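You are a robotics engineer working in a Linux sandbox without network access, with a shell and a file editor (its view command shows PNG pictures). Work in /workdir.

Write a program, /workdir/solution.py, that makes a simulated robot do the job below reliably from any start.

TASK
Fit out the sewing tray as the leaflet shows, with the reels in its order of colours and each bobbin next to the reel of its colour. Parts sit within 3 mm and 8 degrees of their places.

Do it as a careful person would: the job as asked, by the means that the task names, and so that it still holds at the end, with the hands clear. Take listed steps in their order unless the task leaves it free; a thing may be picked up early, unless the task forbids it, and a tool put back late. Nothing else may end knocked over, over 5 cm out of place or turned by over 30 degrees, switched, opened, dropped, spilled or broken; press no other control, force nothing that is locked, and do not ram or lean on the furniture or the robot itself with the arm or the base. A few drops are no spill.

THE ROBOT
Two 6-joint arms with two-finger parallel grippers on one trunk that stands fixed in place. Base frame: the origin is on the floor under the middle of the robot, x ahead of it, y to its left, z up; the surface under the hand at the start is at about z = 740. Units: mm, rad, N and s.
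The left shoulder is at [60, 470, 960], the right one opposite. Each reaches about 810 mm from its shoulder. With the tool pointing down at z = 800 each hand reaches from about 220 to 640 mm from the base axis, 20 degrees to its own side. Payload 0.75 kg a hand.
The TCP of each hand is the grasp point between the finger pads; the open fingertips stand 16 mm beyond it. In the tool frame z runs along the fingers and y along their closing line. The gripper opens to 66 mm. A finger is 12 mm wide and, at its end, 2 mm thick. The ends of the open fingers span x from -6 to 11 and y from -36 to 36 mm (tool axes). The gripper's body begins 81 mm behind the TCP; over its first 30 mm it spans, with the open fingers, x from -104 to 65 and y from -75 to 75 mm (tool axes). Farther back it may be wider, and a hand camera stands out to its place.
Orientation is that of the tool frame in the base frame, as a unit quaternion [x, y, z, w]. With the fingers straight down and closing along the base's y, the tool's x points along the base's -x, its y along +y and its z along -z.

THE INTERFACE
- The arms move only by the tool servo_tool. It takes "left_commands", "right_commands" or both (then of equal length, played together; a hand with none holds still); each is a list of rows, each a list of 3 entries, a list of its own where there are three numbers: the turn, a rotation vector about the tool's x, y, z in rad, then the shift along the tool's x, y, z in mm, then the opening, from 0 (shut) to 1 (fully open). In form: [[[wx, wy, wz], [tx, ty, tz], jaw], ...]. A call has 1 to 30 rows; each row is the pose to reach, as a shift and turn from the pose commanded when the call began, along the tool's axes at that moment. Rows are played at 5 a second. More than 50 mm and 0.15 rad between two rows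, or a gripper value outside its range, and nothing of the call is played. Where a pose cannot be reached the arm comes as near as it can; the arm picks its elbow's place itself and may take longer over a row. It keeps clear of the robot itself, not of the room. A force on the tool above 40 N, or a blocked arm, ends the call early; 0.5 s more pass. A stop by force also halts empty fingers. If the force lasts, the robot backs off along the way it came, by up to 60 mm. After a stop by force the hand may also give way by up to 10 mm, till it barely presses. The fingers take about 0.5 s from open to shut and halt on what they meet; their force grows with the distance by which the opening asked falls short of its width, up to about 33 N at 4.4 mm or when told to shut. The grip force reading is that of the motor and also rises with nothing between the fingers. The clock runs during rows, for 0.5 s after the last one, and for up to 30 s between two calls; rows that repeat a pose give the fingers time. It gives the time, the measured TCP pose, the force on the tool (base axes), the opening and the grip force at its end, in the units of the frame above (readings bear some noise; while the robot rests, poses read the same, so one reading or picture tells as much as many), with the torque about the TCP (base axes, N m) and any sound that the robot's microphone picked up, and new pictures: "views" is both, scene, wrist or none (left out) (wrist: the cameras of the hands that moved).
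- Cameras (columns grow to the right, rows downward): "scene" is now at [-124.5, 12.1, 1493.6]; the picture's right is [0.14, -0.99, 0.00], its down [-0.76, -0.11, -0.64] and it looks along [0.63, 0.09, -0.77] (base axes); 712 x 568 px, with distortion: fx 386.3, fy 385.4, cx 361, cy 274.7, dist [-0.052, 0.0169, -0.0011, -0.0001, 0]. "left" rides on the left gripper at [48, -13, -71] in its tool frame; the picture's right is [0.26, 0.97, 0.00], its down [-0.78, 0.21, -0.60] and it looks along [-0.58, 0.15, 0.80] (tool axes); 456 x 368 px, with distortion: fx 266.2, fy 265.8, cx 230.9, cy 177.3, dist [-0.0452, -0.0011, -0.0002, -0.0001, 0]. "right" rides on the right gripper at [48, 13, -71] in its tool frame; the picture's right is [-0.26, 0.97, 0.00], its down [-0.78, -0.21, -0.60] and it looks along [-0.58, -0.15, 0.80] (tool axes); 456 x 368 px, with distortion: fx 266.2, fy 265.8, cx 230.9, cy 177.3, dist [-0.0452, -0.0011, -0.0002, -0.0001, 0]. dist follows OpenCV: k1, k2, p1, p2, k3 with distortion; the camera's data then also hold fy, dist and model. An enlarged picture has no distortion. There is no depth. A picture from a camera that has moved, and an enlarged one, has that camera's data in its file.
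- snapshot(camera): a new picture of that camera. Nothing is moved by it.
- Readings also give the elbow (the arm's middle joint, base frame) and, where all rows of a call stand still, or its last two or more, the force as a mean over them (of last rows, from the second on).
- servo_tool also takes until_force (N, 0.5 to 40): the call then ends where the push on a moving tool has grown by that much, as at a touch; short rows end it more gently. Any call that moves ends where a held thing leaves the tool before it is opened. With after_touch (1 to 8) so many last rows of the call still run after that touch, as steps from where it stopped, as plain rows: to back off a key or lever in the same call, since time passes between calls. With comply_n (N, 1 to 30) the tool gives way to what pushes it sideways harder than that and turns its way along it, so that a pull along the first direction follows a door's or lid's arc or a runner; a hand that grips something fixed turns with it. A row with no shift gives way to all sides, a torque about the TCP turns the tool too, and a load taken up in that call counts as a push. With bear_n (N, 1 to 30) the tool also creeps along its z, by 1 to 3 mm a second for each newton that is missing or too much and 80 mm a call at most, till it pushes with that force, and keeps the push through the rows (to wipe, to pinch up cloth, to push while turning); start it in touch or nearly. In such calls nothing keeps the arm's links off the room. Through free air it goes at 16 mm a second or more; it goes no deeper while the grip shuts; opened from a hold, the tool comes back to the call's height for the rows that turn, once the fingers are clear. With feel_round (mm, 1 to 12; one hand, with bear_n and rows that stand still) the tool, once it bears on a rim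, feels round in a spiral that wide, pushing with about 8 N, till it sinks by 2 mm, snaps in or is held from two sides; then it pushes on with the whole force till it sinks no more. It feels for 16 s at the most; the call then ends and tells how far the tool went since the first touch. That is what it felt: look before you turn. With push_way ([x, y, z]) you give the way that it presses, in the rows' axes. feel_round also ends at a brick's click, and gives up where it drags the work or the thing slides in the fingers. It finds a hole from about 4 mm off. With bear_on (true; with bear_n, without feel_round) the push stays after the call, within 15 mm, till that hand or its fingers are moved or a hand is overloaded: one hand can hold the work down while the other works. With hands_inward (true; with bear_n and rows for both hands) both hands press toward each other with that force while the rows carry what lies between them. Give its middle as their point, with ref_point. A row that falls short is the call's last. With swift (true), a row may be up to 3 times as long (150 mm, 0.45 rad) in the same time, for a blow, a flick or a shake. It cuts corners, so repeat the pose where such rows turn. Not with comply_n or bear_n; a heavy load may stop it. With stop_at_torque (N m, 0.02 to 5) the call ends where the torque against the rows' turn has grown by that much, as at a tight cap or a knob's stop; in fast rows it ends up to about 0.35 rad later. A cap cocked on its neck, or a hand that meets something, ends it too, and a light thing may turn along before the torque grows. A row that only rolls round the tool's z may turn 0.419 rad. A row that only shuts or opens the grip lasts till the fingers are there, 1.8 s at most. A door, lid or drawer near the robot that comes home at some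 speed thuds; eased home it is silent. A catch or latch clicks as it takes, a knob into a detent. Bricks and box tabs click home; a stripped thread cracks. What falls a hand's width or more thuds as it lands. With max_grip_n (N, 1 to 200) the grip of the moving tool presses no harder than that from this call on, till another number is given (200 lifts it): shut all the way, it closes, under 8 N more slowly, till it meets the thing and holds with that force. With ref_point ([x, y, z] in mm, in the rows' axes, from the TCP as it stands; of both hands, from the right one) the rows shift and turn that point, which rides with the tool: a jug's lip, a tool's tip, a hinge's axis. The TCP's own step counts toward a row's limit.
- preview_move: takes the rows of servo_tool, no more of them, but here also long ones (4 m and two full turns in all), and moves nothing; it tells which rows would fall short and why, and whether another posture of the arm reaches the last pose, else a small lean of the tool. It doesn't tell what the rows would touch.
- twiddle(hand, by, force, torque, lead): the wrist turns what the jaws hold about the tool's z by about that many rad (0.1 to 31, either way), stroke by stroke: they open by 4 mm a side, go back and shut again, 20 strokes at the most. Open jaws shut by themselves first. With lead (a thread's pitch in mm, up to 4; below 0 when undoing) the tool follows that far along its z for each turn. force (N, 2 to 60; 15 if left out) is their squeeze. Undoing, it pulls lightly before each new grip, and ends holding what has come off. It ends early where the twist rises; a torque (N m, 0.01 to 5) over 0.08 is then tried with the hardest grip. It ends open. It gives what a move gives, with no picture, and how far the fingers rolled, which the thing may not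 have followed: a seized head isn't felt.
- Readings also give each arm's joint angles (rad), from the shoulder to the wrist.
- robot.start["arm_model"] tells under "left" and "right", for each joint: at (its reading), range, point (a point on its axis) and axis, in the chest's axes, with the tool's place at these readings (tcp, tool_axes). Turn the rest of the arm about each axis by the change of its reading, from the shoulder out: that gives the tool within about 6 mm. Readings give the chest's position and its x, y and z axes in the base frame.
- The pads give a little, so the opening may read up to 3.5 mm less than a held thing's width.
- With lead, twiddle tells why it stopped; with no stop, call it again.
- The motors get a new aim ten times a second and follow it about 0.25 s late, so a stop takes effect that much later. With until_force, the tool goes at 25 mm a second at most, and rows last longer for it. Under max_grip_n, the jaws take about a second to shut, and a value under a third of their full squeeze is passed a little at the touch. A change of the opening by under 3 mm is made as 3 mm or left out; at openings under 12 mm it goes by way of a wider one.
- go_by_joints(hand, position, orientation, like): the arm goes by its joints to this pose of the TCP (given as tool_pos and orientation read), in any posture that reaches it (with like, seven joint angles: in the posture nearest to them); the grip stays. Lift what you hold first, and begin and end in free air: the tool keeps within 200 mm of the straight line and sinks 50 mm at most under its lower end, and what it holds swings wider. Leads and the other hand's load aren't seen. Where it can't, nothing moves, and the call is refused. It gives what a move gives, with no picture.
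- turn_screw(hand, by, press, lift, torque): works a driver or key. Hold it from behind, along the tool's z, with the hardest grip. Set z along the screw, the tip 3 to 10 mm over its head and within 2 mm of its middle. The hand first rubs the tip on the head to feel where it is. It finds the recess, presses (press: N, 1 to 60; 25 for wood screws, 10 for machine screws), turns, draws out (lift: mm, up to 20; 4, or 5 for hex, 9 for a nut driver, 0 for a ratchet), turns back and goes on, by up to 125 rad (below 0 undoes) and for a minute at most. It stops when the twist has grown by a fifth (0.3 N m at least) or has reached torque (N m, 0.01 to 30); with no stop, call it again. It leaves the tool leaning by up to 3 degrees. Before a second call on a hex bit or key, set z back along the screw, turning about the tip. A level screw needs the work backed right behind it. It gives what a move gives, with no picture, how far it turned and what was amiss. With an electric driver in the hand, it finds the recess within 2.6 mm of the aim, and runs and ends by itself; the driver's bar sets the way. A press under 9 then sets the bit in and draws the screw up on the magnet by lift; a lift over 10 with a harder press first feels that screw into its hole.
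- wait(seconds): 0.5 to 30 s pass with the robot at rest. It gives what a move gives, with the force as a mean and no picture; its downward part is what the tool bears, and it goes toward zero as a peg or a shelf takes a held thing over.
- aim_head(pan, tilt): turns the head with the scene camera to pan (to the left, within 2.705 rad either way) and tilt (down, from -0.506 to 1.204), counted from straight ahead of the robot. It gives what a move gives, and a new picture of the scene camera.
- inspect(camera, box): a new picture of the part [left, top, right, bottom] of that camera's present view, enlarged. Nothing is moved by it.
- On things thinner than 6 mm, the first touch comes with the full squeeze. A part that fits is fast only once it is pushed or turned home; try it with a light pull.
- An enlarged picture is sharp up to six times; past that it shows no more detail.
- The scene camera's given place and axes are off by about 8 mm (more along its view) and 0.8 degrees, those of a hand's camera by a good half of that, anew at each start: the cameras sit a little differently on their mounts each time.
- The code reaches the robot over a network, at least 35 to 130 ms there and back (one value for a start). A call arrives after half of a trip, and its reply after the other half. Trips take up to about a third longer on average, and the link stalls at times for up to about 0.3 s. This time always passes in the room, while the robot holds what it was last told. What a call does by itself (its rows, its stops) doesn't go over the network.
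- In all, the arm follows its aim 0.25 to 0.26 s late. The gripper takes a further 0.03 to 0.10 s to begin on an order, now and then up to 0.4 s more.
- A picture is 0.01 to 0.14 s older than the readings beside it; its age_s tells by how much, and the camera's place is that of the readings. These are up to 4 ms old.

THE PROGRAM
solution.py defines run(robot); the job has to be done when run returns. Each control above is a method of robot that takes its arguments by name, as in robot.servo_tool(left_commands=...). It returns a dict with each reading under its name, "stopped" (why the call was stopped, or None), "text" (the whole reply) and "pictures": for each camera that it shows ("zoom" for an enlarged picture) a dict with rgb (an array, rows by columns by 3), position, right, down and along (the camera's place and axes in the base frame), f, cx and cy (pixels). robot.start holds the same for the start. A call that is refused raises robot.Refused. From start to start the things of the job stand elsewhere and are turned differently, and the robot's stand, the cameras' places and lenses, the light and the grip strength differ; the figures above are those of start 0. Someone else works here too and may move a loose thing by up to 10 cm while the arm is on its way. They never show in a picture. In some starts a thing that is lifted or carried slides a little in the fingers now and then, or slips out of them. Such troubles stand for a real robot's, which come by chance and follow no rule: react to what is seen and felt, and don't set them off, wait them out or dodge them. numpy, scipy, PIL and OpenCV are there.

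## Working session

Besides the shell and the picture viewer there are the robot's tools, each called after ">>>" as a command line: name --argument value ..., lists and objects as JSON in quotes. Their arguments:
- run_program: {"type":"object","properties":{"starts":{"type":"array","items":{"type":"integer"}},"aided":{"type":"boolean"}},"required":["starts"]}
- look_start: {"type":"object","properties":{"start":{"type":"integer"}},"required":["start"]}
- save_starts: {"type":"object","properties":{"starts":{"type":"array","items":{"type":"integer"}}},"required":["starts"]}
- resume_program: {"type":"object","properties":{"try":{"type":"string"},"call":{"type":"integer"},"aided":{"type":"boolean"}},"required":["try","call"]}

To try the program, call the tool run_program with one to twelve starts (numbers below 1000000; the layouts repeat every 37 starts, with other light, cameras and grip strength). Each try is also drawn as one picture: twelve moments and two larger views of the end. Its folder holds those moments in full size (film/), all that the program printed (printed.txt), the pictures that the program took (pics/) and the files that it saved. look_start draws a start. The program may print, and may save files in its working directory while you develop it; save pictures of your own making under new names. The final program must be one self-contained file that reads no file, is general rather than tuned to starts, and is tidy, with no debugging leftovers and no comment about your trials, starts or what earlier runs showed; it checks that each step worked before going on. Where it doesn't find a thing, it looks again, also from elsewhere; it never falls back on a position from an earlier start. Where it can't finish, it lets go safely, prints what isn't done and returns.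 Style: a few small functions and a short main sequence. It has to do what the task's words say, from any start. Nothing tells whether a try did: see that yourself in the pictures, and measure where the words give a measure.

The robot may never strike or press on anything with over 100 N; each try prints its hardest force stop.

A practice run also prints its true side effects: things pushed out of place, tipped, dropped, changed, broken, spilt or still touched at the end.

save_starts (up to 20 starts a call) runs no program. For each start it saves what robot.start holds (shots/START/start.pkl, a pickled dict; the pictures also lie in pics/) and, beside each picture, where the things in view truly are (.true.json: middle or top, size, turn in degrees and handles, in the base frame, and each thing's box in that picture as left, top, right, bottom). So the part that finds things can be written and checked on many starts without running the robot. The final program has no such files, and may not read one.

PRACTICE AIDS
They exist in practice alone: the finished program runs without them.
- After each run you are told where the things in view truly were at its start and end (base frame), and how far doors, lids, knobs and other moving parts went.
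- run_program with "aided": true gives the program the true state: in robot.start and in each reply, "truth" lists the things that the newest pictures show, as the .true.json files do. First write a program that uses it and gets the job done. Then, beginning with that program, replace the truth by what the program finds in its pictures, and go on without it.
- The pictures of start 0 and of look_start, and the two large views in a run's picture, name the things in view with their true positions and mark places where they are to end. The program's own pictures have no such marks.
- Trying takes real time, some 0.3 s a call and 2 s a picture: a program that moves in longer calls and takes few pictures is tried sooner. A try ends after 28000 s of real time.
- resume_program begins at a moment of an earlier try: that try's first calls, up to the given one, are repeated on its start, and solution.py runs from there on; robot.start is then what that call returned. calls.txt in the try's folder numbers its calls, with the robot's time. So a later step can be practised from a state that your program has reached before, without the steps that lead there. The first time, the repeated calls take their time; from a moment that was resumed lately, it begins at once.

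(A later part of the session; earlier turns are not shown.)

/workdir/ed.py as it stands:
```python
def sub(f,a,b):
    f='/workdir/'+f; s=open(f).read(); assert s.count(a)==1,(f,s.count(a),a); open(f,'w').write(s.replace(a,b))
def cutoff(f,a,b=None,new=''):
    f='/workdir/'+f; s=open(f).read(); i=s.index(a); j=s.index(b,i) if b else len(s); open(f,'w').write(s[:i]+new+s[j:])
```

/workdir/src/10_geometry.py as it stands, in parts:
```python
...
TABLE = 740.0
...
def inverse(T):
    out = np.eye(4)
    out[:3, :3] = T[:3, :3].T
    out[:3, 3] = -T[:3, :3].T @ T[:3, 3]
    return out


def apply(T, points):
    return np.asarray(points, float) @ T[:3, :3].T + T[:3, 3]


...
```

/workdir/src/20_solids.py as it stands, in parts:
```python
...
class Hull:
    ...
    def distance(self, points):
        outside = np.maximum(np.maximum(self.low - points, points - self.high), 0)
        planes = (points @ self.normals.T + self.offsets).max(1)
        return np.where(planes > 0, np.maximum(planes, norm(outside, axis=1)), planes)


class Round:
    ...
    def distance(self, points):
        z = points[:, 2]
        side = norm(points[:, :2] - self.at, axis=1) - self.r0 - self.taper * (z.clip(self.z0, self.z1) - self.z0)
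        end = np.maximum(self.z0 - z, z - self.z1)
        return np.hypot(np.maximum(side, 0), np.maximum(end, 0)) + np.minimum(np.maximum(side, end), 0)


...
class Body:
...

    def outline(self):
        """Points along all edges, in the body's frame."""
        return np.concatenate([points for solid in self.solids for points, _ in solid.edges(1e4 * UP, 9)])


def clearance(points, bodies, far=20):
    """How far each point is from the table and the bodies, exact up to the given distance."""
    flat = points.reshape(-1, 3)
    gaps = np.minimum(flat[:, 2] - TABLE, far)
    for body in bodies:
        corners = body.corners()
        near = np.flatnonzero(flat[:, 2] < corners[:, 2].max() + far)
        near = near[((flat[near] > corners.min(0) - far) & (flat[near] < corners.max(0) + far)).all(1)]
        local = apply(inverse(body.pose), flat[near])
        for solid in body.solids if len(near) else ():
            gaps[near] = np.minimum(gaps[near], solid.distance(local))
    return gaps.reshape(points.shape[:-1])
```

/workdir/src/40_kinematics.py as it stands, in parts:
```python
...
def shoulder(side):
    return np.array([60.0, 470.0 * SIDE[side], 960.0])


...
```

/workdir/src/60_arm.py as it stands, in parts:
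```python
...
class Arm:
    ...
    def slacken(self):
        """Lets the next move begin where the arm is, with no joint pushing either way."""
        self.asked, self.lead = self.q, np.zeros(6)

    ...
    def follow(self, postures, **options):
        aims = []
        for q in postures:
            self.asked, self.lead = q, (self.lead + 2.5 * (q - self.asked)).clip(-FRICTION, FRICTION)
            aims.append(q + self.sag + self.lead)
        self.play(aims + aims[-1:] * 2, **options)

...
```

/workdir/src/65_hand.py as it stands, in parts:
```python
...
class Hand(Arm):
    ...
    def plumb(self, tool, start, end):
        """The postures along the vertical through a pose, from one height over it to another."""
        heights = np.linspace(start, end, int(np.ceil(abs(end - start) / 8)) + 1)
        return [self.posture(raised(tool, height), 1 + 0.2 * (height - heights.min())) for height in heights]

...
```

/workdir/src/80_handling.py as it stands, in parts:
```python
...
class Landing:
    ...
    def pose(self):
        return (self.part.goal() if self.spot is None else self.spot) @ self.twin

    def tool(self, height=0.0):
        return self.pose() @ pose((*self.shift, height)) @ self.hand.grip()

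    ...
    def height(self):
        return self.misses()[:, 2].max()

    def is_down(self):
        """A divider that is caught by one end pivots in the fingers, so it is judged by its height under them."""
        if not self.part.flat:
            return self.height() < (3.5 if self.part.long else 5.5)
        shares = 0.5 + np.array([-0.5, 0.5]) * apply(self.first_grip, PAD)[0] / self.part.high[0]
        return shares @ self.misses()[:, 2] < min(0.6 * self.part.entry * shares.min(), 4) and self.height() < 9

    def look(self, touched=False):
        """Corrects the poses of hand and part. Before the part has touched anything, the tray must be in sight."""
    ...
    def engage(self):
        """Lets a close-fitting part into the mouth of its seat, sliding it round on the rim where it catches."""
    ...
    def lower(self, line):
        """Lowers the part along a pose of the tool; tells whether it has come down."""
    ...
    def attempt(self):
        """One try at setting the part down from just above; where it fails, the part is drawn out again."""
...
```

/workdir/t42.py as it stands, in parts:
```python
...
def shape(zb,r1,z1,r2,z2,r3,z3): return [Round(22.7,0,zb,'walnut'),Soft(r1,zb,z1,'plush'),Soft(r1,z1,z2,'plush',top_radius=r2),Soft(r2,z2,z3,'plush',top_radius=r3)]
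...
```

```bash
cd /workdir && cat src/70_planning.py src/80_handling.py src/90_main.py
```

```text
# ---------------------------------------------------------------- choosing hand, grip and way

HOVER = 82.0
TILTS = np.radians([-40, -35, -30, -25, -20, -10, 0, 10, 20, 25, 30, 35, 40, 45, 50, 55, 60])
NEAR_SPOTS = [(330, y) for y in (-170, 0, 170)]
FAR_SPOTS = [(330, -330), (330, 330)] + [(x, y) for x in (460, 590) for y in (-390, -260, -130, 0, 130, 260, 390)]
TUCKED = np.array([0, 0, 1.7, 0, 1.2, 0])


def gripper_points(opening):
    """Points on the gripper's outside, and the room that each needs."""
    levels = [np.ravel([z, *xs, *ys]) for z, xs, ys in FINGER[::-1]]
    points = []
    for z in (16.7, 13, 9, 5, 0, -6, -13, -21, -30, -42, -55, -68):
        _, x0, x1, y0, y1 = (np.interp(z, [level[0] for level in levels], column) for column in np.transpose(levels))
        outline = [(x, y1) for x in np.linspace(x0, x1, 4)] + [(x0, y0), (x1, y0)]
        points += [(x, sign * (opening / 2 + y), z) for x, y in outline for sign in (-1, 1)]
    blocks = (((-32, 32), (-75, 75), (-81, -81)), ((-104, -40), (-22, 22), (-125, -90)), ((40, 65), (-28, 28), (-81, -81)),
              ((57, 57), (-28, 28), (-66, -66)), ((-30, 30), (-30, 30), (-170, -170)))
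    body = [point for block in blocks
            for point in itertools.product(*(np.linspace(a, b, int((b - a) / 20 + 1.9)) for a, b in block))]
    return np.array(points + body), np.r_[np.zeros(len(points)), np.full(len(body), 6.0)]


def gaps_at(tools, points, needs, bodies):
    """The least clearance of the points at each pose of the tool."""
    gaps = [(clearance(points @ some[:, :3, :3].transpose(0, 2, 1) + some[:, None, :3, 3], bodies) - needs).min(1)
            for some in np.array_split(tools, len(tools) // 1000 + 1)]
    return np.concatenate(gaps)


def grips_of(part):
    """The tool's poses in the part's frame at which it may be held, and how little each is liked."""
    closings = {ROUND: [0], 1: [0, np.pi] if part.width < 30 else np.arange(4) * np.pi / 2}.get(part.sides, [0, np.pi])
    grips, costs = [], []
    for offset, closing, tilt in itertools.product(part.offsets, closings, TILTS):
        level = part.level + 5.7 * np.cos(tilt) + 5 * abs(np.sin(tilt))
        grips.append(pose((offset, 0, level), (0, 0, closing)) @ pose(turn=(0, np.pi - tilt, 0)) @ pose(-PAD))
        costs.append(1.5 * (tilt + 0.05) ** 2 + (offset / 50) ** 2)
    for grip in part.tried:
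        costs += 1.5 * np.exp(-norm(((grips - grip)[:, :3] * (3, 3, 3, 0.05)).reshape(-1, 12), axis=1) ** 2)
    alone = Body(part.name, part.solids, upright(0, 0, 2 * TABLE))
    clear = gaps_at(alone.pose @ grips, *gripper_points(OPEN), [alone]) > 1
    return np.array(grips)[clear], np.array(costs)[clear]


def opening_for(part, gap):
    return min(max(part.width + 2 * gap, 14), OPEN)


def best_opening(table, part, tool):
    """The opening that leaves the fingers most room on both sides."""
    def room(opening):
        outside = gaps_at(tool[None], *gripper_points(opening), table.others(part))[0]
        return round(min(outside, (opening - part.width) / 2), 1)
    return max((opening_for(part, gap) for gap in (7, 6, 5, 4, 3, 2)), key=room)


def lift_for(part, at):
    """How far a part at this pose is lifted to be carried."""
    return max(TABLE + HOVER - apply(at, list(itertools.product(*zip(part.low, part.high))))[:, 2].min(), 40)


def ratings(hand, part, at, grips, gap, bodies, slack=0.0):
    """For each grip the cost of holding the part at this pose, and the tool's pose that it is for."""
    tools = part.twins(at)[:, None] @ grips
    room = np.minimum(joint_room(hand.joints(tools)), joint_room(hand.joints(raised(tools, lift_for(part, at)))))
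    room += 0.03 * slack
    fine, costs = room > 0, np.full(room.shape, np.inf)
    gaps = gaps_at(tools[fine], *gripper_points(opening_for(part, gap)), bodies) + slack
    costs[fine] = np.where(gaps > 0.5, 0.03 / (room[fine] + 0.015) + 3 / gaps.clip(0.1), np.inf)
    best = costs.argmin(0), np.arange(len(grips))
    return costs[best], tools[best]


def free_spots(table, part, anchors):
    """Poses on the bare table, near some anchors, at which a part may be set down for a new grip."""
    spots = np.array(list(itertools.product(range(275, 680, 30), range(-450, 451, 30), [TABLE + 10])), float)
    outline = part.low + (part.high - part.low) * np.array(list(itertools.product(np.linspace(0, 1, 9), (0, 1), [0])))
    headings = yaws(1) if part.sides == ROUND else yaws(12 // part.sides, 2 * np.pi / part.sides)
    bodies, found = table.others(part), []
    openness = 0.2 * clearance(spots + 50 * UP, bodies, 60)
    for heading in headings:
        covered = spots[:, None] + apply(heading, outline)
        room = np.minimum(clearance(covered + 10 * UP, bodies), table.margin(covered) - 20).min(1)
        merits = [room + openness - 0.05 * norm(spots[:, :2] - anchor, axis=1) for anchor in anchors]
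        found += [upright(*spots[i, :2]) @ heading for i in np.unique(np.argmax(merits, 1)) if room[i] > 14]
    return found


def plan(hands, table, part):
    """The next leg on a part's way: a hand, the tool's pose in the part's frame, and a spot if not the seat.

    A part too close to the trunk for any square grip is taken with the hand leaning away from it.
    """
    (grips, dislike), bodies = grips_of(part), table.others(part)

    def rated(at, gap):
        costs, tools = zip(*(ratings(hand, part, at, grips, gap, bodies) for hand in hands))
        return np.array(costs) + dislike / 2, np.array(tools)

    (start, tools), end = rated(part.pose, 4.5), rated(part.goal(), 2)[0]
    if np.isinf(start.min()):
        start, tools = rated(pose(part.centre(), (0, 0.15, 0)) @ pose(-part.centre()) @ part.pose, 3)
    spots, stops, togo, bother = [], [], np.array([end]), 4.5 if part.long else 1.5
    for enough, anchors in ((3.5 + bother, NEAR_SPOTS), (9 + bother, FAR_SPOTS)):
        if (start + togo).min() > enough and np.isfinite(start.min() + end.min()):
            spots += free_spots(table, part, anchors)
            stops += [rated(spot, 4.5)[0] for spot in spots[len(stops):]]
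            for _ in range(3):
                togo = np.array([end] + [stop + bother + (stop + togo.min(0)).min() for stop in stops])
    costs = start + togo
    if np.isinf(costs.min()):
        raise Trouble('no grip reaches it')
    s, h, g = np.unravel_index(costs.argmin(), costs.shape)
    return hands[h], inverse(part.pose) @ tools[h, g], spots[s - 1] if s else None


def next_part(hands, table):
    """Of the parts that are due in the earliest step the first, or one whose seat the others would shut in."""
    def urgency(part):
        bodies = table.others(part) + [Body(other.name, other.solids, other.goal()) for other in due if other is not part]
        cost = min(ratings(hand, part, part.goal(), grips_of(part)[0], 2, bodies)[0].min() for hand in hands)
        return part.failures < 2, max(cost, 2.5)

    due = next(filter(None, ([part for part in step if part.due()] for step in table.steps)), [])
    return max(due, key=urgency, default=None)


def gaps_along(hand, table, postures):
    """The clearance of the hand, with what it holds, in each of these postures."""
    points, needs = gripper_points(max(hand.opening, hand.width))
    if hand.held:
        load = apply(inverse(hand.grip()), hand.held.outline())
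        points, needs = np.r_[points, load], np.r_[needs, np.zeros(len(load))]
    bodies = [body for body in table.bodies if not body.rides_on(hand.view)] + [TRUNK]
    return gaps_at(np.array([hand.tool(q) for q in postures]), points, needs, bodies)


def way_to(hand, table, q):
    """Postures from the present one to another, drawn in toward the shoulder as far as the things need."""
    share = np.linspace(0, 1, int(np.abs(q - hand.q).max() / 0.07) + 3)[:, None]
    line, found = hand.q + share * (q - hand.q), []
    for tuck in (0, 0.1, 0.2, 0.35, 0.5, 0.75, 1):
        way = line + tuck * np.sin(np.pi * share).clip(0) ** 0.7 * (TUCKED - line) * (0, 1, 1, 1, 1, 0)
        gaps = gaps_along(hand, table, way)
        found.append((gaps.min(), way[1:]))
        if gaps.min() > min(gaps[0], gaps[-1]) - 1:
            break
    return max(found, key=lambda f: f[0])[1]


def descent_to(hand, table, tool):
    """The shortest straight descent to a pose that a slanting run-up can lead to without touching anything."""
    for height in range(0, 60, 6):
        descent = hand.plumb(tool, height, 0)
        gaps = gaps_along(hand, table, descent[0] - np.outer((0, 0.12, 0.25, 0.4, 0.6, 0.8, 1), RUN_UP))
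        if gaps.min() > min(gaps[0], 3.5) - 0.2 and gaps[-3:].min() > 5:
            break
    return descent


def vantage(hand, table, tool, lift):
    """A posture over a pose of the tool from which the camera sees what the fingers hold there."""
    back = -1.3 * lift * tool[:3, 2] * (1, 1, 0) * (tool[2, 0] < 0)
    for share in (1, 0.6, 0.3):
        q = hand.joints(pose(share * back) @ raised(tool, lift))
        if joint_room(q) > 0 and gaps_along(hand, table, [q])[0] > 12:
            return q
    return hand.posture(raised(tool, lift), 20)
# ---------------------------------------------------------------- handling

DITHER = 0.6 * np.array([(0, 0), (0, 0), (1, 0), (-1, 0), (0, 1), (0, -1), (2, 0), (-2, 0)])


def travel(hand, table, q):
    if hand.adrift:
        hand.resync(hand.q)
    hand.follow(way_to(hand, table, q))
    hand.eagerness = 0.9


def reach(hand, table, tool, tolerance, tries=3):
    """Comes down on a pose of the tool, and again while it is missed by too much."""
    descent = descent_to(hand, table, tool)
    for tried in range(tries):
        height = max(hand.tool()[2, 3], hand.tool(descent[0])[2, 3]) - tool[2, 3]
        hand.swoop(hand.posture(raised(tool, height), 1 + 0.2 * height), descent)
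        if hand.miss(tool) < tolerance * (1 + 0.06 * tried):
            break


def parked(side, loaded=False):
    """A posture out of the way, with room around the hand if it holds something."""
    return joints_for(side, pose((400 if loaded else 300, 560 * SIDE[side], 1050), (0, np.pi, 0)))


def park(hand, table):
    if norm(hand.q - parked(hand.side, hand.held)) > 0.2:
        travel(hand, table, parked(hand.side, hand.held))


def calibrate(hand, table):
    """Looks at the tray with the wrist turned three ways, to learn the arm's errors."""
    toward = (table.tray.centre() - shoulder(hand.side))[:2]
    spot = shoulder(hand.side)[:2] + unit(toward) * min(540, norm(toward) - 110)
    for roll, tilt, height in ((0, 0.0, 150), (1.1, 0.2, 140), (-2.6, 0.6, 135)):
        tool = (upright(*spot, TABLE + height, np.arctan2(toward[1], toward[0])) @ pose(turn=(0, np.pi - tilt, 0))
                @ pose(turn=(0, 0, roll * SIDE[hand.side])))
        travel(hand, table, hand.joints(tool))
        hand.look(table)
    park(hand, table)


def sight(hand, table, part, support=0.0):
    """Makes sure that the hand's camera shows a part in its place, by this share of its edges or by its colours."""
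    seen = hand.look(table).get(part, 0)
    if seen < 0.4 and presence(hand.view, part, table.bodies + hand.fingers) < (0.35 if seen < support else -0.25):
        raise Trouble('it is not where it should be')


def pick(hand, table, part, grip):
    hand.opening, lift = best_opening(table, part, part.pose @ grip), lift_for(part, part.pose)
    travel(hand, table, vantage(hand, table, part.pose @ grip, lift))
    sight(hand, table, part, 0.3)
    above = part.corners()[:, 2].max() + 14 - apply(part.pose @ grip, PAD)[2]
    reach(hand, table, raised(part.pose @ grip, above), 3)
    sight(hand, table, part, 0.2)
    for _ in range(3):
        reach(hand, table, part.pose @ grip, 1.5, 2)
        sight(hand, table, part)
        if hand.miss(part.pose @ grip) < 1.8:
            break
    hand.set_jaws(0, part.squeeze)
    if not max(part.width - 5, 2) < hand.width < part.width + 2.5:
        raise Trouble('the fingers did not close on it')
    hand.look(table)
    hand.take(part, grip)
    hand.follow(hand.plumb(hand.tool(), 0, lift))
    hand.look_at_held(table)


class Landing:
    """Where the held part is to come down: on its seat, or on a spot of the table."""

    def __init__(self, hand, table, spot=None):
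        self.hand, self.table, self.part, self.spot = hand, table, hand.held, spot
        at = self.part.goal() if spot is None else spot
        costs, tools = ratings(hand, self.part, at, hand.grip()[None], 2, table.others(self.part), slack=1.2)
        self.cost, self.twin = costs[0], inverse(at) @ tools[0] @ inverse(hand.grip())
        self.entry, self.first_grip, self.shift = self.part.entry if spot is None else 0, hand.grip(), np.zeros(2)

    def pose(self):
        return (self.part.goal() if self.spot is None else self.spot) @ self.twin

    def tool(self, height=0.0):
        return self.pose() @ pose((*self.shift, height)) @ self.hand.grip()

    def misses(self):
        """How far the two ends of the part's foot are from their places, in the axes of the place."""
        foot = np.array([(x, 0, 0) for x in (self.part.low[0], self.part.high[0])])
        return apply(inverse(self.pose()) @ self.part.pose, foot) - foot

    def height(self):
        return self.misses()[:, 2].max()

    def is_down(self):
        """A divider that is caught by one end pivots in the fingers, so it is judged by its height under them."""
        if not self.part.flat:
            return self.height() < (3.5 if self.part.long else 5.5)
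        shares = 0.5 + np.array([-0.5, 0.5]) * apply(self.first_grip, PAD)[0] / self.part.high[0]
        return shares @ self.misses()[:, 2] < min(0.6 * self.part.entry * shares.min(), 4) and self.height() < 9

    def look(self, touched=False):
        """Corrects the poses of hand and part. Before the part has touched anything, the tray must be in sight."""
        if not self.entry:
            self.hand.look(self.table)
        else:
            self.hand.doubt(1.2 * touched)
            if not self.hand.look_at_tray(self.table) and not touched:
                raise Trouble('the tray is not where it should be')
        self.hand.look_at_held(self.table)

    def true_up(self):
        """Rests a divider on the rim beside its slots, which levels it in the fingers and tells how it is held."""
        hand, part, beside = self.hand, self.part, self.pose() @ pose((0, 8, self.entry))
        line = beside @ self.first_grip
        reach(hand, self.table, raised(line, 16), 3)
        for start, depth in ((16, -7), (-7, -12), (-12, -17)):
            hand.follow(hand.plumb(line, start, depth)[1:])
            if hand.tool()[2, 3] - line[2, 3] > depth + 4:
                break
        hand.doubt(1)
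        hand.look(self.table)
        at = hand.tool() @ inverse(self.first_grip)
        part.pose = at @ pose((0, 0, beside[2, 3] - at[2, 3]), (0, at[2, 0], 0))
        hand.taken = part.local
        hand.slacken()
        hand.follow(hand.plumb(hand.tool(), 0, 16))
        self.look()

    def line_up(self, height, tolerance):
        """Brings the part to a height over its place."""
        for _ in range(3):
            reach(self.hand, self.table, self.tool(height), tolerance, 4)
            self.look(touched=height < self.entry)
            if self.hand.miss(self.tool(height)) < 1.45 * tolerance:
                break

    def engage(self):
        """Lets a close-fitting part into the mouth of its seat, sliding it round on the rim where it catches."""
        hand, height, depth = self.hand, self.entry + (7 if self.part.long else 4), self.entry - 6
        self.line_up(height, 0.9)
        for radius in (0,) if self.part.flat else (0, 0.8, 1.5):
            circle = [pose((radius * np.cos(a), radius * np.sin(a), 0)) for a in np.arange(8) * np.pi / 4] + [np.eye(4)]
            hand.follow(hand.plumb(self.tool(), height, depth)[1:]
                        + [hand.posture(step @ self.tool(depth)) for step in circle if radius])
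            self.look(touched=True)
            self.shift, height = (self.shift - 0.6 * self.misses()[:, :2].mean(0)).clip(-2.5, 2.5), depth
            if self.height() < self.entry - 3.5:
                hand.slacken()
                return True
        return False

    def lower(self, line):
        """Lowers the part along a pose of the tool; tells whether it has come down."""
        for press in (1.5, 3, 4):
            over, before = self.tool()[2, 3] - line[2, 3], self.height()
            self.hand.follow(self.hand.plumb(line, over + before, over - press)[1:])
            self.look(touched=True)
            if not 1.5 < self.height() < 7 or self.height() > before - 0.7 and self.is_down():
                break
            line = self.pose() @ self.hand.grip()
        return self.is_down()

    def attempt(self):
        """One try at setting the part down from just above; where it fails, the part is drawn out again."""
        hand = self.hand
        if self.entry and self.part.flat:
            self.true_up()
        if self.entry and self.part.play < 2:
            down = self.engage() and self.lower(hand.tool())
            hand.slacken()
        else:
            self.line_up(3, 1.0 if self.entry else 3)
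            down = self.lower(hand.tool(hand.asked))
        if not down:
            hand.follow(hand.plumb(hand.tool(), 0, max(self.entry + 16 - self.misses()[:, 2].min(), 5)))
            hand.doubt(1)
            self.look()
        return down


def place(landing):
    hand, table, part = landing.hand, landing.table, landing.part
    if np.isinf(landing.cost):
        raise Trouble('it cannot be set down as it is held')
    travel(hand, table, hand.posture(landing.tool(lift_for(part, landing.pose())), 20))
    landing.look()
    reach(hand, table, landing.tool(landing.entry + 14), 2.5)
    landing.look()
    for dither in DITHER:
        landing.shift = 0.6 * landing.shift + dither
        if landing.attempt():
            return release(landing)
    raise Trouble('it does not go in')


def release(landing):
    hand, table, part, at = landing.hand, landing.table, landing.part, landing.pose()
    opening, grip = best_opening(table, part, hand.tool()), hand.grip()
    if not landing.entry or part.play > 1:
        at = pose((part.pose - at)[:3, 3] * (1, 1, 0)) @ at
    hand.let_go().pose = at
    part.ride(part.base if landing.entry else None)
    hand.set_jaws(opening)
    hand.look(table)
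    lift = lift_for(part, at)
    tool = pose((apply(part.pose @ grip, PAD) - apply(hand.tool(), PAD)) * (1, 1, 0)) @ hand.tool()
    hand.follow(hand.plumb(tool, 2, lift) + [vantage(hand, table, tool, lift)])
    sight(hand, table, part)


def carry(hands, table, part):
    """Takes a part one leg further on its way to its seat."""
    chosen, grip, spot = plan(hands, table, part)
    for hand in hands:
        hand.doubt(0.6)
        if hand is not chosen:
            park(hand, table)
    part.tried.append(grip)
    pick(chosen, table, part, grip)
    place(Landing(chosen, table, spot))
    if spot is not None:
        part.tried.pop()


def withdraw(hand, table):
    """Takes the hand, with what it holds, out of wherever it is and parks it."""
    if not hand.held and hand.opening == 0:
        hand.set_jaws(min(max(hand.width + 8, 14), OPEN))
    lowest = hand.held.corners()[:, 2].min() if hand.held else apply(hand.tool(), PAD)[2]
    if lowest < TABLE + HOVER - 10:
        hand.follow(hand.plumb(hand.tool(), 0, TABLE + HOVER - lowest))
    park(hand, table)


def take_stock(robot, hands, table):
    """Clears the view and looks over the whole table."""
    for hand in hands:
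        for _ in range(3):
            try:
                withdraw(hand, table)
                break
            except Trouble as trouble:
                print(f'{hand.side} hand: {trouble}')
        hand.doubt(2)
    survey(robot, table)


def unload(hand, table):
    """Sets down on the table what a hand still holds."""
    hand.look_at_held(table)
    landings = [Landing(hand, table, spot) for spot in free_spots(table, hand.held, NEAR_SPOTS + FAR_SPOTS)]
    place(min(landings, key=lambda landing: landing.cost))
# ---------------------------------------------------------------- the job

def fit_out(robot, hands, table):
    """Seats the parts step by step, till a look over the table finds none left that can be seated."""
    checked = False
    while True:
        holder = next((hand for hand in hands if hand.held), None)
        part = holder.held if holder else next_part(hands, table)
        if part and part.failures < 9:
            try:
                checked = False
                if holder:
                    unload(holder, table)
                else:
                    carry(hands, table, part)
                continue
            except Trouble as trouble:
                part.failures += 1
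                print(f'{part.name}: {trouble}')
        elif checked:
            return
        take_stock(robot, hands, table)
        checked = True


def run(robot):
    hands = [Hand(robot, side) for side in SIDE]
    for hand in hands:
        hand.resync(parked(hand.side))
    table = survey(robot)
    if not table:
        print('Not done: the tray, the rack and the leaflet were not all found')
        return
    for hand in hands:
        calibrate(hand, table)
    fit_out(robot, hands, table)
    print('Not done:', ', '.join(part.name for part in table.parts if not part.seated()) or 'nothing')
```

```bash
cd /workdir && cat exp/trace.py; cat tr.sh; cat t24.py; cat t53.py; cat ed.py; cat build.sh
```

```text
import pickle, time, os, traceback
np.set_printoptions(precision=2, suppress=True, linewidth=220)
class TR:
    n=0; calls=0; t0=time.time(); out=open('trace.txt','w'); table=None; hands=[]; stop=None; truth=None; merits=[]
def tr(*a):
    print('[%d %ds]'%(TR.calls,time.time()-TR.t0),*a,file=TR.out,flush=True)
def fmt(t): return ' '.join('%.1f'%x for x in t[:3])+' | '+' '.join('%.0f'%(1000*x) for x in t[3:])
def _state(hand,table):
    pic=dict(hand.picture); pic['rgb']=cv2.imencode('.png',pic['rgb'])[1]
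    return dict(side=hand.side,pic=pic,view=hand.view.pose,mount=hand.mount,q=hand.q,aim=hand.aim,width=hand.width,errors=hand.errors.copy(),spread=hand.spread.copy(),
                poses=[b.pose for b in table.bodies],names=[b.name for b in table.bodies],held=hand.held and table.bodies.index(hand.held),taken=getattr(hand,'taken',None),
                carriers=[table.bodies.index(b.carrier) if isinstance(b.carrier,Body) else None for b in table.bodies],truth=TR.truth)
def _wrap(owner,name):
    def deco(g):
        f=getattr(owner,name) if not isinstance(owner,dict) else owner[name]
        h=lambda *a,**k:g(f,*a,**k)
        owner.__setitem__(name,h) if isinstance(owner,dict) else setattr(owner,name,h)
    return deco
@_wrap(Hand,'look')
def _(f,self,table,*a,**k):
    self.expose(table); TR.n+=1; before=self.tool(); s0=_state(self,table); r=f(self,table,*a,**k); s1=_state(self,table); del s1['pic']
    pickle.dump((s0,s1),open('look%03d.pkl'%TR.n,'wb'))
    tr('  look',TR.n,self.side[0],'corr',fmt(twist(inverse(before)@self.tool())),' '.join('%s:%.2f'%(b.name[:3]+b.name.split()[-1][0],s) for b,s in r.items())); return r
@_wrap(Hand,'look_at_held')
def _(f,self,table,*a,**k):
    r=f(self,table,*a,**k); pad=self.tool()@pose(PAD)
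    tr('  held %.2f'%r,fmt(twist(inverse(pad)@self.held.pose@inverse(self.view.pose@self.taken)@pad))); return r
@_wrap(globals(),'reach')
def _(f,hand,table,target,*a,**k):
    c=TR.calls; f(hand,table,target,*a,**k); tr('  reach',TR.calls-c,'miss %.1f'%hand.miss(target),fmt(np.r_[apply(hand.tool(),PAD)-apply(target,PAD),twist(inverse(target)@hand.tool())[3:]]),'run-in',TR.runin,'w',hand.width)
@_wrap(globals(),'descent_to')
def _(f,hand,table,tool):
    d=f(hand,table,tool); TR.runin=round(hand.tool(d[0])[2,3]-tool[2,3]); return d
@_wrap(Landing,'look')
def _(f,self,*a,**k):
    r=f(self,*a,**k); h=self.hand; tr('    LAND',self.part.name,'h %.1f'%self.height(),'err',fmt(twist(inverse(self.pose())@self.part.pose)),'F',np.round(h.reply[h.side+'_wrist_force']).astype(int),_true(self)); return r
@_wrap(globals(),'release')
def _(f,l):
    try: f(l)
    finally: tr('    RELEASED',l.part.name,fmt(twist(inverse(l.pose())@l.part.pose)),l.part.seated())
@_wrap(Finder,'merit')
def _(f,self,body,*a):
    m=f(self,body,*a); TR.merits.append('%s:%.2f'%(body.name[:3]+body.name.split()[-1][0],m)); return m
@_wrap(globals(),'presence')
def _(f,view,body,scene):
    m=f(view,body,scene); TR.merits.append('%s:p%.2f'%(body.name[:3]+body.name.split()[-1][0],m))
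    if view.f<400: tr('  presence %.2f'%m,body.name)
    return m
@_wrap(Table,'update')
def _(f,self,view,*a,**k):
    TR.merits=[]; before=[b.pose for b in self.bodies]; pickle.dump(_bodies(self),open('before%03d.pkl'%TR.n,'wb')); f(self,view,*a,**k); tr('UPDATE',' '.join(TR.merits))
    for b,at in zip(self.bodies,before):
        if norm(b.pose-at)>1.5 and not b.carrier: tr('   moved',b.name,fmt(twist(at)),'->',fmt(twist(b.pose)),'LOST' if b.lost else '')
def _bodies(table):
    return dict(poses=[b.pose for b in table.bodies],names=[b.name for b in table.bodies],carriers=[table.bodies.index(b.carrier) if isinstance(b.carrier,Body) else None for b in table.bodies],lost=[b.lost for b in table.bodies],camera=table.head_error)
@_wrap(globals(),'plan')
def _(f,hands,table,part,*a,**k):
    if TR.stop and TR.stop(part): raise SystemExit
    t0=time.time(); L=f(hands,table,part,*a,**k); tr('PLAN',part.name,L[0].side,'tilt %.0f'%np.degrees(np.arctan2(-L[1][2,0],-L[1][2,2])),'cost %.1f'%(time.time()-t0),'grip',apply(L[1],PAD),'from',part.pose[:3,3],'' if L[2] is None else 'VIA %s'%L[2][:2,3]); return L
@_wrap(Trouble,'__init__')
def _(f,self,*a):
    f(self,*a); tr('TROUBLE',*a)
class Spy:
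    def __init__(s,robot): s.r=robot; s.start=robot.start; s.Refused=robot.Refused; s.log=[]
    def __getattr__(s,name):
        def call(**k):
            TR.calls+=1; r=getattr(s.r,name)(**k)
            s.log.append((name,k,{a:b for a,b in r.items() if a not in('pictures',)}))
            if 'truth' in r: TR.truth=r['truth']
            if r.get('stopped'): tr('STOPPED',name,r['stopped'],'|',r['text'][:300].replace('\n',' '))
            if 'sound' in r: tr('SOUND',r['sound'])
            return r
        return call
@_wrap(globals(),'panorama')
def _(f,*a,**k):
    v=f(*a,**k); TR.n+=1; cv2.imwrite('survey%03d.jpg'%TR.n,v.rgb[...,::-1].clip(0,255).astype(np.uint8),[cv2.IMWRITE_JPEG_QUALITY,96]); pickle.dump((v.f,v.middle,v.pose),open('survey%03d.pkl'%TR.n,'wb')); tr('survey',TR.n); return v
_run=run
def run(robot):
    spy=Spy(robot)
    try: _run(spy)
    except SystemExit: pass
    except Exception: tr(traceback.format_exc()); print(traceback.format_exc()[-300:])
    pickle.dump(spy.log,open('calls.pkl','wb')); tr('END')
def _true(l):
    if not TR.truth: return ''
    T=[t for t in TR.truth if t['name']=='sewing tray']
    if not T: return ''
    T=upright(*T[0]['centre'][:2],740,np.radians(T[0]['yaw'])); want=(inverse(l.table.tray.pose)@l.part.pose)[:3,3]
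    o=[(apply(inverse(T),t['centre']),t['tilt']) for t in TR.truth if t['name'].split()[-1]==l.part.name.split()[-1]]
    if not o: return ''
    c,t=min(o,key=lambda x:norm(x[0][:2]-want[:2]))
    return 'TRUE %s tilt %d'%((c-(l.part.goal()@l.part.twins(np.eye(4))[0]@pose(l.part.middle))[:3,3]*0-apply(inverse(l.table.tray.pose)@l.part.goal(),l.part.middle)).round(1),t)
@_wrap(Landing,'true_up')
def _(f,self):
    g=self.hand.grip(); f(self); tr('    TRUEUP change',fmt(twist(g@inverse(self.hand.grip()))),'total',fmt(twist(self.first_grip@inverse(self.hand.grip()))),_true(self))
@_wrap(Landing,'attempt')
def _(f,self):
    tr('    ATTEMPT',self.part.name,self.shift); r=f(self); tr('    RESULT',self.part.name,r,_true(self)); return r
@_wrap(Hand,'look_at_tray')
def _(f,self,table):
    b=table.tray.pose; r=f(self,table)
    if not r or norm(b-table.tray.pose)>1e-6: tr('    TRAYLOOK',r,fmt(twist(inverse(b)@table.tray.pose)))
    return r
#!/bin/bash
# tr.sh RUN from to : trace lines between call numbers (compact)
awk -v a=$2 -v b=$3 '{n=substr($1,2)+0; if (substr($1,1,1)=="[" && n>=a && n<=b) {$2=""; print}}' /workdir/runs/$1/trace.txt | sed 's/ F \[.*\]//; s/0\.\([0-9][0-9]\)/.\1/g' | cut -c1-${4:-130}
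from core import *
import sys,core
class R: pass
def mk(s):
    r=R(); r.start=pickle.load(open(f'shots/{s}/start.pkl','rb')); return [Hand(r,h) for h in SIDE]
def table(s):
    W=pickle.load(open('v/tables2.pkl','rb'))
    if s in W: return W[s]
    T=W[0]; tr=truth(s); tp=lambda t,z=0: upright(*t['centre'][:2],740+z,np.radians(t['yaw']))
    T.tray.pose=tp(tr[0]); T.rack.pose=tp(tr[3]); T.parts[8].pose=tp(tr[4]); T.leaflet.pose=upright(max(tr[0]['centre'][0]+150,700),0)@pose(turn=(0,.51,0))
    for p,t in zip(T.parts[3:8],[t for t in tr if 'reel' in t['name']]): p.pose=tp(t)
    for p,t in zip(T.parts[9:14],[t for t in tr if 'wound' in t['name']]): p.pose=tp(t)
    for i,p in enumerate(T.parts[14:]): p.pose=upright(300+90*(i%3),-450-90*(i//3))
    return T
for s in map(int,sys.argv[1:]):
    H=mk(s); T=table(s); o=[]; t0=time.time(); n=0
    while (p:=next_part(H,T)):
        if any(q.due() for q in T.parts[:T.parts.index(p)]): o.append('^')
        for k in range(4):
            try: hand,grip,spot=plan(H,T,p)
            except Trouble as e: o.append(p.name+' FAIL'); break
            tilt=np.degrees(np.arcsin(-grip[2,0])); n+=1
            if tilt>52 or spot is not None and (p.long or k) or abs(apply(grip,PAD)[0])>60: o.append(f'{p.name[:3]}{p.name.split()[-1][0]}:{hand.side[0]}{tilt:+.0f}/{apply(grip,PAD)[0]:.0f}'+('' if spot is None else '@'))
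            if spot is None: break
            p.ride(None); p.pose=spot
        p.ride(None); p.pose=p.goal(); p.ride(p.base)
    print(s,n,'%ds'%(time.time()-t0),' '.join(o),flush=True)
"""first survey offline on saved survey001 of runs -> v/tables2.pkl"""
from sv import *
import sys,glob,os
from multiprocessing import Pool
def one(run):
    v=survey_view(run,1); t0=time.time()
    try: T=Table(v)
    except Trouble as e: print(run,e); return None
    print(run,'%ds'%(time.time()-t0),'margins',T.margin(np.array([(300,0),(500,450),(500,-450.)])).round(),'tape',twist(T.tape.pose)[[0,1,5]].round(2),'lost',[p.name for p in T.parts if p.lost],flush=True)
    return T
if __name__=='__main__':
    runs=sys.argv[1:]
    with Pool(2) as p: R=p.map(one,runs)
    old=pickle.load(open('v/tables2.pkl','rb')) if os.path.exists('v/tables2.pkl') else {}
    old.update({int(r.split('start')[1]):T for r,T in zip(runs,R)}); pickle.dump(old,open('v/tables2.pkl','wb'))
def sub(f,a,b):
    f='/workdir/'+f; s=open(f).read(); assert s.count(a)==1,(f,s.count(a),a); open(f,'w').write(s.replace(a,b))
def cutoff(f,a,b=None,new=''):
    f='/workdir/'+f; s=open(f).read(); i=s.index(a); j=s.index(b,i) if b else len(s); open(f,'w').write(s[:i]+new+s[j:])
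#!/bin/bash
# usage: build.sh [extra files appended after src/*.py]
cd /workdir
python3 - "$@" <<'PY'
import glob,sys
parts=[open(f).read().strip('\n') for f in sorted(glob.glob('src/[0-9]*.py'))+sys.argv[1:]]
open('solution.py','w').write('\n\n\n'.join(parts)+'\n')
PY
python3 -c "import ast;ast.parse(open('/workdir/solution.py').read())" && wc -l solution.py
```

```bash
cd /workdir && cp -r src old/src_c8
python3 - <<'E'
from ed import *
cutoff('src/80_handling.py','    def lower(self, line):','    def attempt(self):','''    def lower(self):
        """Lowers the part straight on from where the arm is aimed; tells whether it has come down."""
        hand = self.hand
        for press in (self.height() + 1.5, 4, 4):
            before = self.height()
            hand.follow(hand.plumb(hand.tool(hand.asked), 0, -press)[1:])
            self.look(touched=True)
            if not 1.5 < self.height() < min(8, before - 0.7):
                break
        return self.is_down()

''')
sub('src/80_handling.py','''                hand.slacken()
                return True
''','''                return True
''')
sub('src/80_handling.py','''self.engage() and self.lower(hand.tool())''','''self.engage() and self.lower()''')
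sub('src/80_handling.py','''self.lower(hand.tool(hand.asked))''','''self.lower()''')
sub('src/80_handling.py','''        hand, part, beside = self.hand, self.part, self.pose() @ pose((0, 8, self.entry))
        line = beside @ self.first_grip
''','''        hand, part = self.hand, self.part
        beside = self.pose() @ pose((0, 8 * np.sign(apply(inverse(self.pose()), shoulder(hand.side))[1]), self.entry))
        line = beside @ self.first_grip
''')
cutoff('src/20_solids.py','def clearance(',None,'''def clearance(points, bodies, far=20, shyness=1):
    """How far each point is from the table and the bodies, exact up to the given distance.

    A thing that could be knocked over counts as nearer by the factor shyness.
    """
    flat = points.reshape(-1, 3)
    gaps = np.minimum(flat[:, 2] - TABLE, far)
    for body in bodies:
        corners, scale = body.corners(), shyness if body.loose() else 1
        near = np.flatnonzero(flat[:, 2] < corners[:, 2].max() + far * scale)
        near = near[((flat[near] > corners.min(0) - far * scale) & (flat[near] < corners.max(0) + far * scale)).all(1)]
        local = apply(inverse(body.pose), flat[near])
        for solid in body.solids if len(near) else ():
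            gaps[near] = np.minimum(gaps[near], solid.distance(local) / scale)
    return gaps.reshape(points.shape[:-1])
''')
E
grep -n "gaps_at\|gaps_along\|clearance(" src/*.py | cut -c1-170
```

```text
src/20_solids.py:151:def clearance(points, bodies, far=20, shyness=1):
src/70_planning.py:25:def gaps_at(tools, points, needs, bodies):
src/70_planning.py:27:    gaps = [(clearance(points @ some[:, :3, :3].transpose(0, 2, 1) + some[:, None, :3, 3], bodies) - needs).min(1)
src/70_planning.py:43:    clear = gaps_at(alone.pose @ grips, *gripper_points(OPEN), [alone]) > 1
src/70_planning.py:54:        outside = gaps_at(tool[None], *gripper_points(opening), table.others(part))[0]
src/70_planning.py:70:    gaps = gaps_at(tools[fine], *gripper_points(opening_for(part, gap)), bodies) + slack
src/70_planning.py:82:    openness = 0.2 * clearance(spots + 50 * UP, bodies, 60)
src/70_planning.py:85:        room = np.minimum(clearance(covered + 10 * UP, bodies), table.margin(covered) - 20).min(1)
src/70_planning.py:130:def gaps_along(hand, table, postures):
src/70_planning.py:137:    return gaps_at(np.array([hand.tool(q) for q in postures]), points, needs, bodies)
src/70_planning.py:146:        gaps = gaps_along(hand, table, way)
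src/70_planning.py:157:        gaps = gaps_along(hand, table, descent[0] - np.outer((0, 0.12, 0.25, 0.4, 0.6, 0.8, 1), RUN_UP))
src/70_planning.py:168:        if joint_room(q) > 0 and gaps_along(hand, table, [q])[0] > 12:
```

```bash
cd /workdir && python3 - <<'E'
from ed import *
cutoff('src/20_solids.py','def clearance(',None,'''def clearance(points, bodies, far=20, needs=0.0):
    """How much more room than it needs each point has from the table and the bodies, exact up to the given distance."""
    flat, needs = points.reshape(-1, 3), np.broadcast_to(needs, points.shape[:-1]).ravel()
    gaps = np.minimum(flat[:, 2] - TABLE - needs, far)
    for body in bodies:
        corners, berth = body.corners(), body.berth()
        near = np.flatnonzero(flat[:, 2] < corners[:, 2].max() + far * berth)
        near = near[((flat[near] > corners.min(0) - far * berth) & (flat[near] < corners.max(0) + far * berth)).all(1)]
        local = apply(inverse(body.pose), flat[near])
        for solid in body.solids if len(near) else ():
            gaps[near] = np.minimum(gaps[near], (solid.distance(local) - needs[near]) / berth)
    return gaps.reshape(points.shape[:-1])
''')
sub('src/20_solids.py','''    def outline(self):
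''','''    def berth(self):
        """How many times the usual distance is kept from the body: more if it is slender and stands free."""
        size = self.high - self.low
        return 3 if not self.carrier and size[2] * self.pose[2, 2] > 3 * size[:2].max() else 1

    def outline(self):
''')
sub('src/70_planning.py','''    gaps = [(clearance(points @ some[:, :3, :3].transpose(0, 2, 1) + some[:, None, :3, 3], bodies) - needs).min(1)
''','''    gaps = [clearance(points @ some[:, :3, :3].transpose(0, 2, 1) + some[:, None, :3, 3], bodies, needs=needs).min(1)
''')
E
grep -h -B6 -A6 "left the tool\|slipped" runs/*/trace.txt | cut -c1-150 | head -60
```

```text
[875 1462s]   reach 1 miss 1.6 1.3 0.6 1.1 | 3 -3 -1 run-in 0 w 66.0
[876 1463s]   look 271 r corr -0.1 -0.4 -0.3 | -0 -2 1 trat:0.78 blob:0.99
[877 1464s]   reach 1 miss 1.0 -0.9 0.3 0.2 | 3 2 -1 run-in 0 w 66.0
[878 1465s]   look 272 r corr 0.2 -0.2 -0.1 | -1 0 0 trat:0.59 blob:0.99
[880 1466s]   look 273 r corr -0.0 -0.1 -0.1 | -0 -0 -0 blob:0.98
[882 1470s]   held 0.88 -0.1 -0.0 0.2 | 2 0 -0
[884 1477s] STOPPED servo_tool stopped in row 12 (right hand): the held thing left the tool; the commanded pose is now the measured one | clock: 1736.
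[884 1477s] TROUBLE the arm was stopped: stopped in row 12 (right hand): the held thing left the tool; the commanded pose is now the measured one
[884 1477s] TROUBLE it slipped out of the fingers
[895 1486s] survey 274
[895 1490s] UPDATE lond:0.53 shod:0.00 shod:0.00 redr:0.70 blur:0.66 grer:0.87 purr:0.71 rair:0.39 redb:0.58 blub:0.70 yelb:0.74 greb:0.49 purb:0.67 p
[895 1490s]    moved rack 399.3 8.0 740.0 | -0 0 -1419 -> 400.3 6.6 740.0 | -0 0 -1412 
[895 1490s]    moved short divider 607.7 -88.0 747.0 | 0 -0 -3053 -> 0.0 0.0 0.0 | 0 0 0 LOST
[895 1490s]    moved short divider 613.0 -147.8 747.0 | 0 -0 -3053 -> 0.0 0.0 0.0 | 0 0 0 LOST
[895 1490s]    moved block 324.5 -176.9 822.5 | 6 8 -517 -> 0.0 0.0 0.0 | 0 0 0 LOST
--
[661 1218s]   look 244 r corr 0.0 0.0 0.7 | -1 -1 -1 lond:0.93 shod:0.81 shod:0.86 grer:0.34 purr:0.47 rair:0.23 purb:0.22 pinp:0.23 canc:0.57
[661 1218s]   presence 0.65 pincushion
[662 1219s]   reach 1 miss 1.5 0.7 -1.3 0.9 | 5 0 -2 run-in 0 w 59.2
[663 1220s]   look 245 r corr -0.1 0.1 0.1 | -1 -1 -0 lond:0.94 shod:0.78 shod:0.93 grer:0.47 purr:0.54 rair:0.38 purb:0.17 pinp:0.26 canc:0.59
[663 1220s]   presence 0.66 pincushion
[665 1224s]   look 246 r corr -0.1 -0.0 0.1 | -0 -0 0 lond:0.99 shod:0.78 shod:0.92 grer:0.60 purr:0.53 rair:0.74 purb:0.32 pinp:0.19 canc:0.50
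[666 1232s] STOPPED servo_tool stopped in row 13 (right hand): the held thing left the tool; the commanded pose is now the measured one | clock: 1297.
[666 1232s] TROUBLE the arm stopped: stopped in row 13 (right hand): the held thing left the tool; the commanded pose is now the measured one
[666 1232s] TROUBLE it slipped out of the fingers
[676 1241s] survey 247
[676 1243s] UPDATE lond:p0.25 rair:p0.32 shod:p0.07 shod:p0.27 blob:0.91 canc:p0.56 ribr:0.94 neec:0.91 redr:p0.52 blur:p0.38 yelr:p0.48 grer:p0.43 pu
[676 1243s]    moved pincushion 0.0 0.0 0.0 | 0 0 0 -> 598.5 -71.9 740.0 | -0 0 0 
[676 1243s] TROUBLE no grip reaches it
[683 1249s] survey 248
[683 1250s] UPDATE lond:p0.27 rair:p0.32 shod:p0.07 shod:p0.31 blob:0.91 pinp:0.45 canc:p0.56 ribr:0.94 neec:0.91 redr:p0.52 blur:p0.37 yelr:p0.48 gre
--
[357 772s]    moved rack 333.0 33.8 740.0 | 0 -0 -1475 -> 323.2 30.0 740.0 | 0 -0 -1453 
[357 772s]    moved ribbon 0.0 0.0 0.0 | 0 0 0 -> 426.4 -405.5 740.0 | 0 0 0 
[358 773s]   held 0.70 0.7 0.2 0.1 | -4 5 1
[360 777s]   look 119 r corr 1.0 -1.0 -0.1 | -1 -1 5 pinp:0.90 ribr:0.88 blob:0.24 neec:0.86
[360 777s]   held 0.68 0.7 0.2 0.1 | -4 6 -0
[360 777s]     LAND short divider h 85.3 err 0.1 -0.6 84.6 | 7 -11 1 F [-4.1 -1.5  1.1] w 3.8
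[361 779s] STOPPED servo_tool stopped in row 9 (right hand): the held thing left the tool; the commanded pose is now the measured one | clock: 714.0 l
[361 779s] TROUBLE the arm stopped: stopped in row 9 (right hand): the held thing left the tool; the commanded pose is now the measured one
[361 779s] TROUBLE it slipped out of the fingers
[372 789s] survey 120
[372 791s] UPDATE lond:p0.55 rair:0.73 shod:p0.73 blob:0.92 pinp:0.81 canc:0.81 ribr:0.88 neec:0.86 redr:0.87 blur:0.82 yelr:0.63 grer:0.86 purr:0.83 
[372 791s]    moved short divider 0.0 0.0 0.0 | 0 0 0 -> 415.1 -329.2 740.0 | -0 0 17 
[372 791s] PLAN short divider right tilt -20 cost 0.1 grip [-32.     0.    19.07] from [ 415.09 -329.23  740.  ] 
[374 794s]   look 121 r corr -0.2 -0.4 0.0 | -1 -2 -1 shod:0.73 pinp:0.92 ribr:0.68 blob:0.35 thit:0.93 neec:1.00
[375 795s]   reach 1 miss 2.6 2.5 0.2 0.6 | -2 -6 -3 run-in 0 w 19.0
--
[472 767s]     LAND long divider h 36.7 err 0.0 2.1 34.0 | -1 18 -6 F [ 8 -3 -4] TRUE [-18.8   3.   31.6] tilt 3
[472 767s]     RESULT long divider False TRUE [-18.8   3.   31.6] tilt 3
[472 767s]     ATTEMPT long divider [-0.55  0.  ]
[473 770s]   reach 1 miss 3.0 -1.9 -1.2 -0.3 | 4 3 -0 run-in 0 w 3.9
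[475 772s]   look 116 l corr 0.5 0.4 0.1 | -1 2 -0 trat:0.66
[476 773s]     TRUEUP change -8.3 1.1 14.0 | 2 -150 12 total -0.0 -0.0 2.3 | 0 7 -0 TRUE [-8.3  8.9 23.6] tilt 5
[478 776s] STOPPED servo_tool stopped in row 6 (left hand): the held thing left the tool; the commanded pose is now the measured one | clock: 993.3 le
[478 776s] TROUBLE the arm stopped: stopped in row 6 (left hand): the held thing left the tool; the commanded pose is now the measured one
[478 776s] TROUBLE it slipped out of the fingers
[488 786s] survey 117
[488 790s] UPDATE rair:0.75 shod:0.80 shod:0.85 blob:0.91 pinp:0.89 canc:0.86 ribr:0.89 neec:0.92 redr:0.91 blur:0.79 yelr:0.61 grer:0.89 purr:0.83 th
[488 790s]    moved tray 605.6 -56.9 740.0 | 0 -0 -1358 -> 606.1 -63.0 740.0 | 0 -0 -1363 
```

```bash
cd /workdir && grep -l "left the tool" runs/*/trace.txt | while read f; do echo "$f $(grep -c 'STOPPED.*left the tool' $f)"; done; ls runs | tail -30 | tr '\n' ' '; ./tr.sh 020_start21 340 358 120 2>/dev/null | tail -12; ls runs/023_start0 | grep -v "^look\|^survey\|^before"
```

```text
runs/014_start3/trace.txt 1
runs/017_start5/trace.txt 1
runs/019_start11/trace.txt 1
runs/020_start21/trace.txt 1
017_start4 017_start5 017_start6 017_start7 017_start8 018_start0 019_start0 019_start11 019_start12 019_start14 019_start21 019_start3 019_start33 019_start6 020_start0 020_start11 020_start21 020_start3 021_start0 021_start21 022_start0 022_start21 023_start0 023_start1 023_start11 023_start14 023_start21 023_start3 023_start33 023_start6 [353  look 85 l corr -0.0 0.0 0.1 | -0 0 -0 redr:.81 rair:.37
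[353  held .61 -0.1 -0.1 0.0 | -1 -0 1
[353  LAND long divider h 4.6 err -0.4 5.3 3.5 | 12 -8 1 tilt 1
[355  look 86 l corr -0.1 -0.1 0.0 | -1 -0 -1 redr:.75 rair:.40
[355  held .71 -0.1 -0.0 0.1 | -5 0 2
[355  LAND long divider h 15.6 err -2.1 6.7 15.1 | 14 -3 -2 tilt 1
[355  RESULT long divider False TRUE [-365.4 -112.5 4.6] tilt 1
[355  ATTEMPT long divider [0. .55]
[356  reach 1 miss 1.1 0.8 0.4 -0.1 | 0 3 3 run-in 0 w 3.9
[357  look 87 l corr 0.0 -0.0 -0.0 | -0 0 -0 redr:.77 rair:.40
[357  held .60 -0.0 -0.0 0.0 | -1 -0 1
[357  LAND long divider h 3.7 err -0.4 1.1 3.2 | 4 -3 1 tilt 0
calls.pkl
calls.txt
film
film.png
pics
printed.txt
solution.py
trace.txt
```

```bash
cd /workdir && ./tr.sh 019_start11 335 400 140 | grep -v "  look\|held\|moved" | head -40; python3 -c "
import cv2
a=cv2.imread('runs/019_start11/survey120.jpg'); print(a.shape); cv2.imwrite('v/a.png',cv2.resize(a[300:,300:],None,fx=.55,fy=.55,interpolation=cv2.INTER_AREA))"
```

```text
[335  LAND short divider h 18.2 err 3.9 0.5 17.8 | 2 6 5 w 3.8
[337  LAND short divider h 16.0 err 0.2 -1.0 14.1 | -8 32 7 w 4.0
[339  LAND short divider h 33.4 err -1.0 -1.4 31.1 | -9 38 7 w 3.8
[340  reach 1 miss 0.6 0.0 0.3 -0.8 | -1 3 0 run-in 0 w 3.8
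[342  LAND short divider h 15.6 err -5.7 -0.1 15.2 | -1 6 4 w 3.8
[344  LAND short divider h 17.1 err -8.4 -1.1 10.8 | -4 104 1 w 4.0
[346  LAND short divider h 41.7 err -9.6 -2.5 35.3 | -4 105 -10 w 3.8
[346  TROUBLE it does not go in
[357  survey 118
[357  UPDATE lond:p.55 rair:.73 shod:p.73 blob:.91 pinp:.80 canc:.83 neec:.86 redr:.86 blur:.80 yelr:.64 grer:.84 purr:.84 thit:.80 redb:.95
[360  LAND short divider h 85.3 err 0.1 -0.6 84.6 | 7 -11 1 w 3.8
[361  TROUBLE it slipped out of the fingers
[372  survey 120
[372  UPDATE lond:p.55 rair:.73 shod:p.73 blob:.92 pinp:.81 canc:.81 ribr:.88 neec:.86 redr:.87 blur:.82 yelr:.63 grer:.86 purr:.83 thit:.81
[372  PLAN short divider right tilt -20 cost 0.1 grip [-32. 0. 19.07] from [ 415.09 -329.23 740. ]
[375  reach 1 miss 2.6 2.5 0.2 0.6 | -2 -6 -3 run-in 0 w 19.0
[377  reach 1 miss 0.5 -0.5 0.2 0.0 | -2 -2 -2 run-in 0 w 19.0
[385  LAND short divider h 74.6 err 1.5 -2.4 74.5 | -2 2 -8 w 3.8
[387  reach 2 miss 1.2 1.1 0.2 -0.7 | -2 -0 1 run-in 0 w 3.8
[388  LAND short divider h 37.0 err -1.0 0.3 36.9 | 3 1 1 w 3.8
[391  reach 3 miss 1.3 0.7 -1.0 1.0 | 1 -3 1 run-in 0 w 3.8
[393  LAND short divider h 23.3 err -4.3 -0.9 22.3 | -2 17 2 w 3.8
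[395  LAND short divider h 21.8 err -3.4 -0.2 14.1 | 0 127 11 w 3.8
[397  LAND short divider h 46.1 err -5.4 -1.2 38.2 | 3 130 16 w 3.8
[400  reach 3 miss 1.5 -0.7 -0.1 2.6 | 1 -0 2 run-in 0 w 3.8
(1136, 2136, 3)
```

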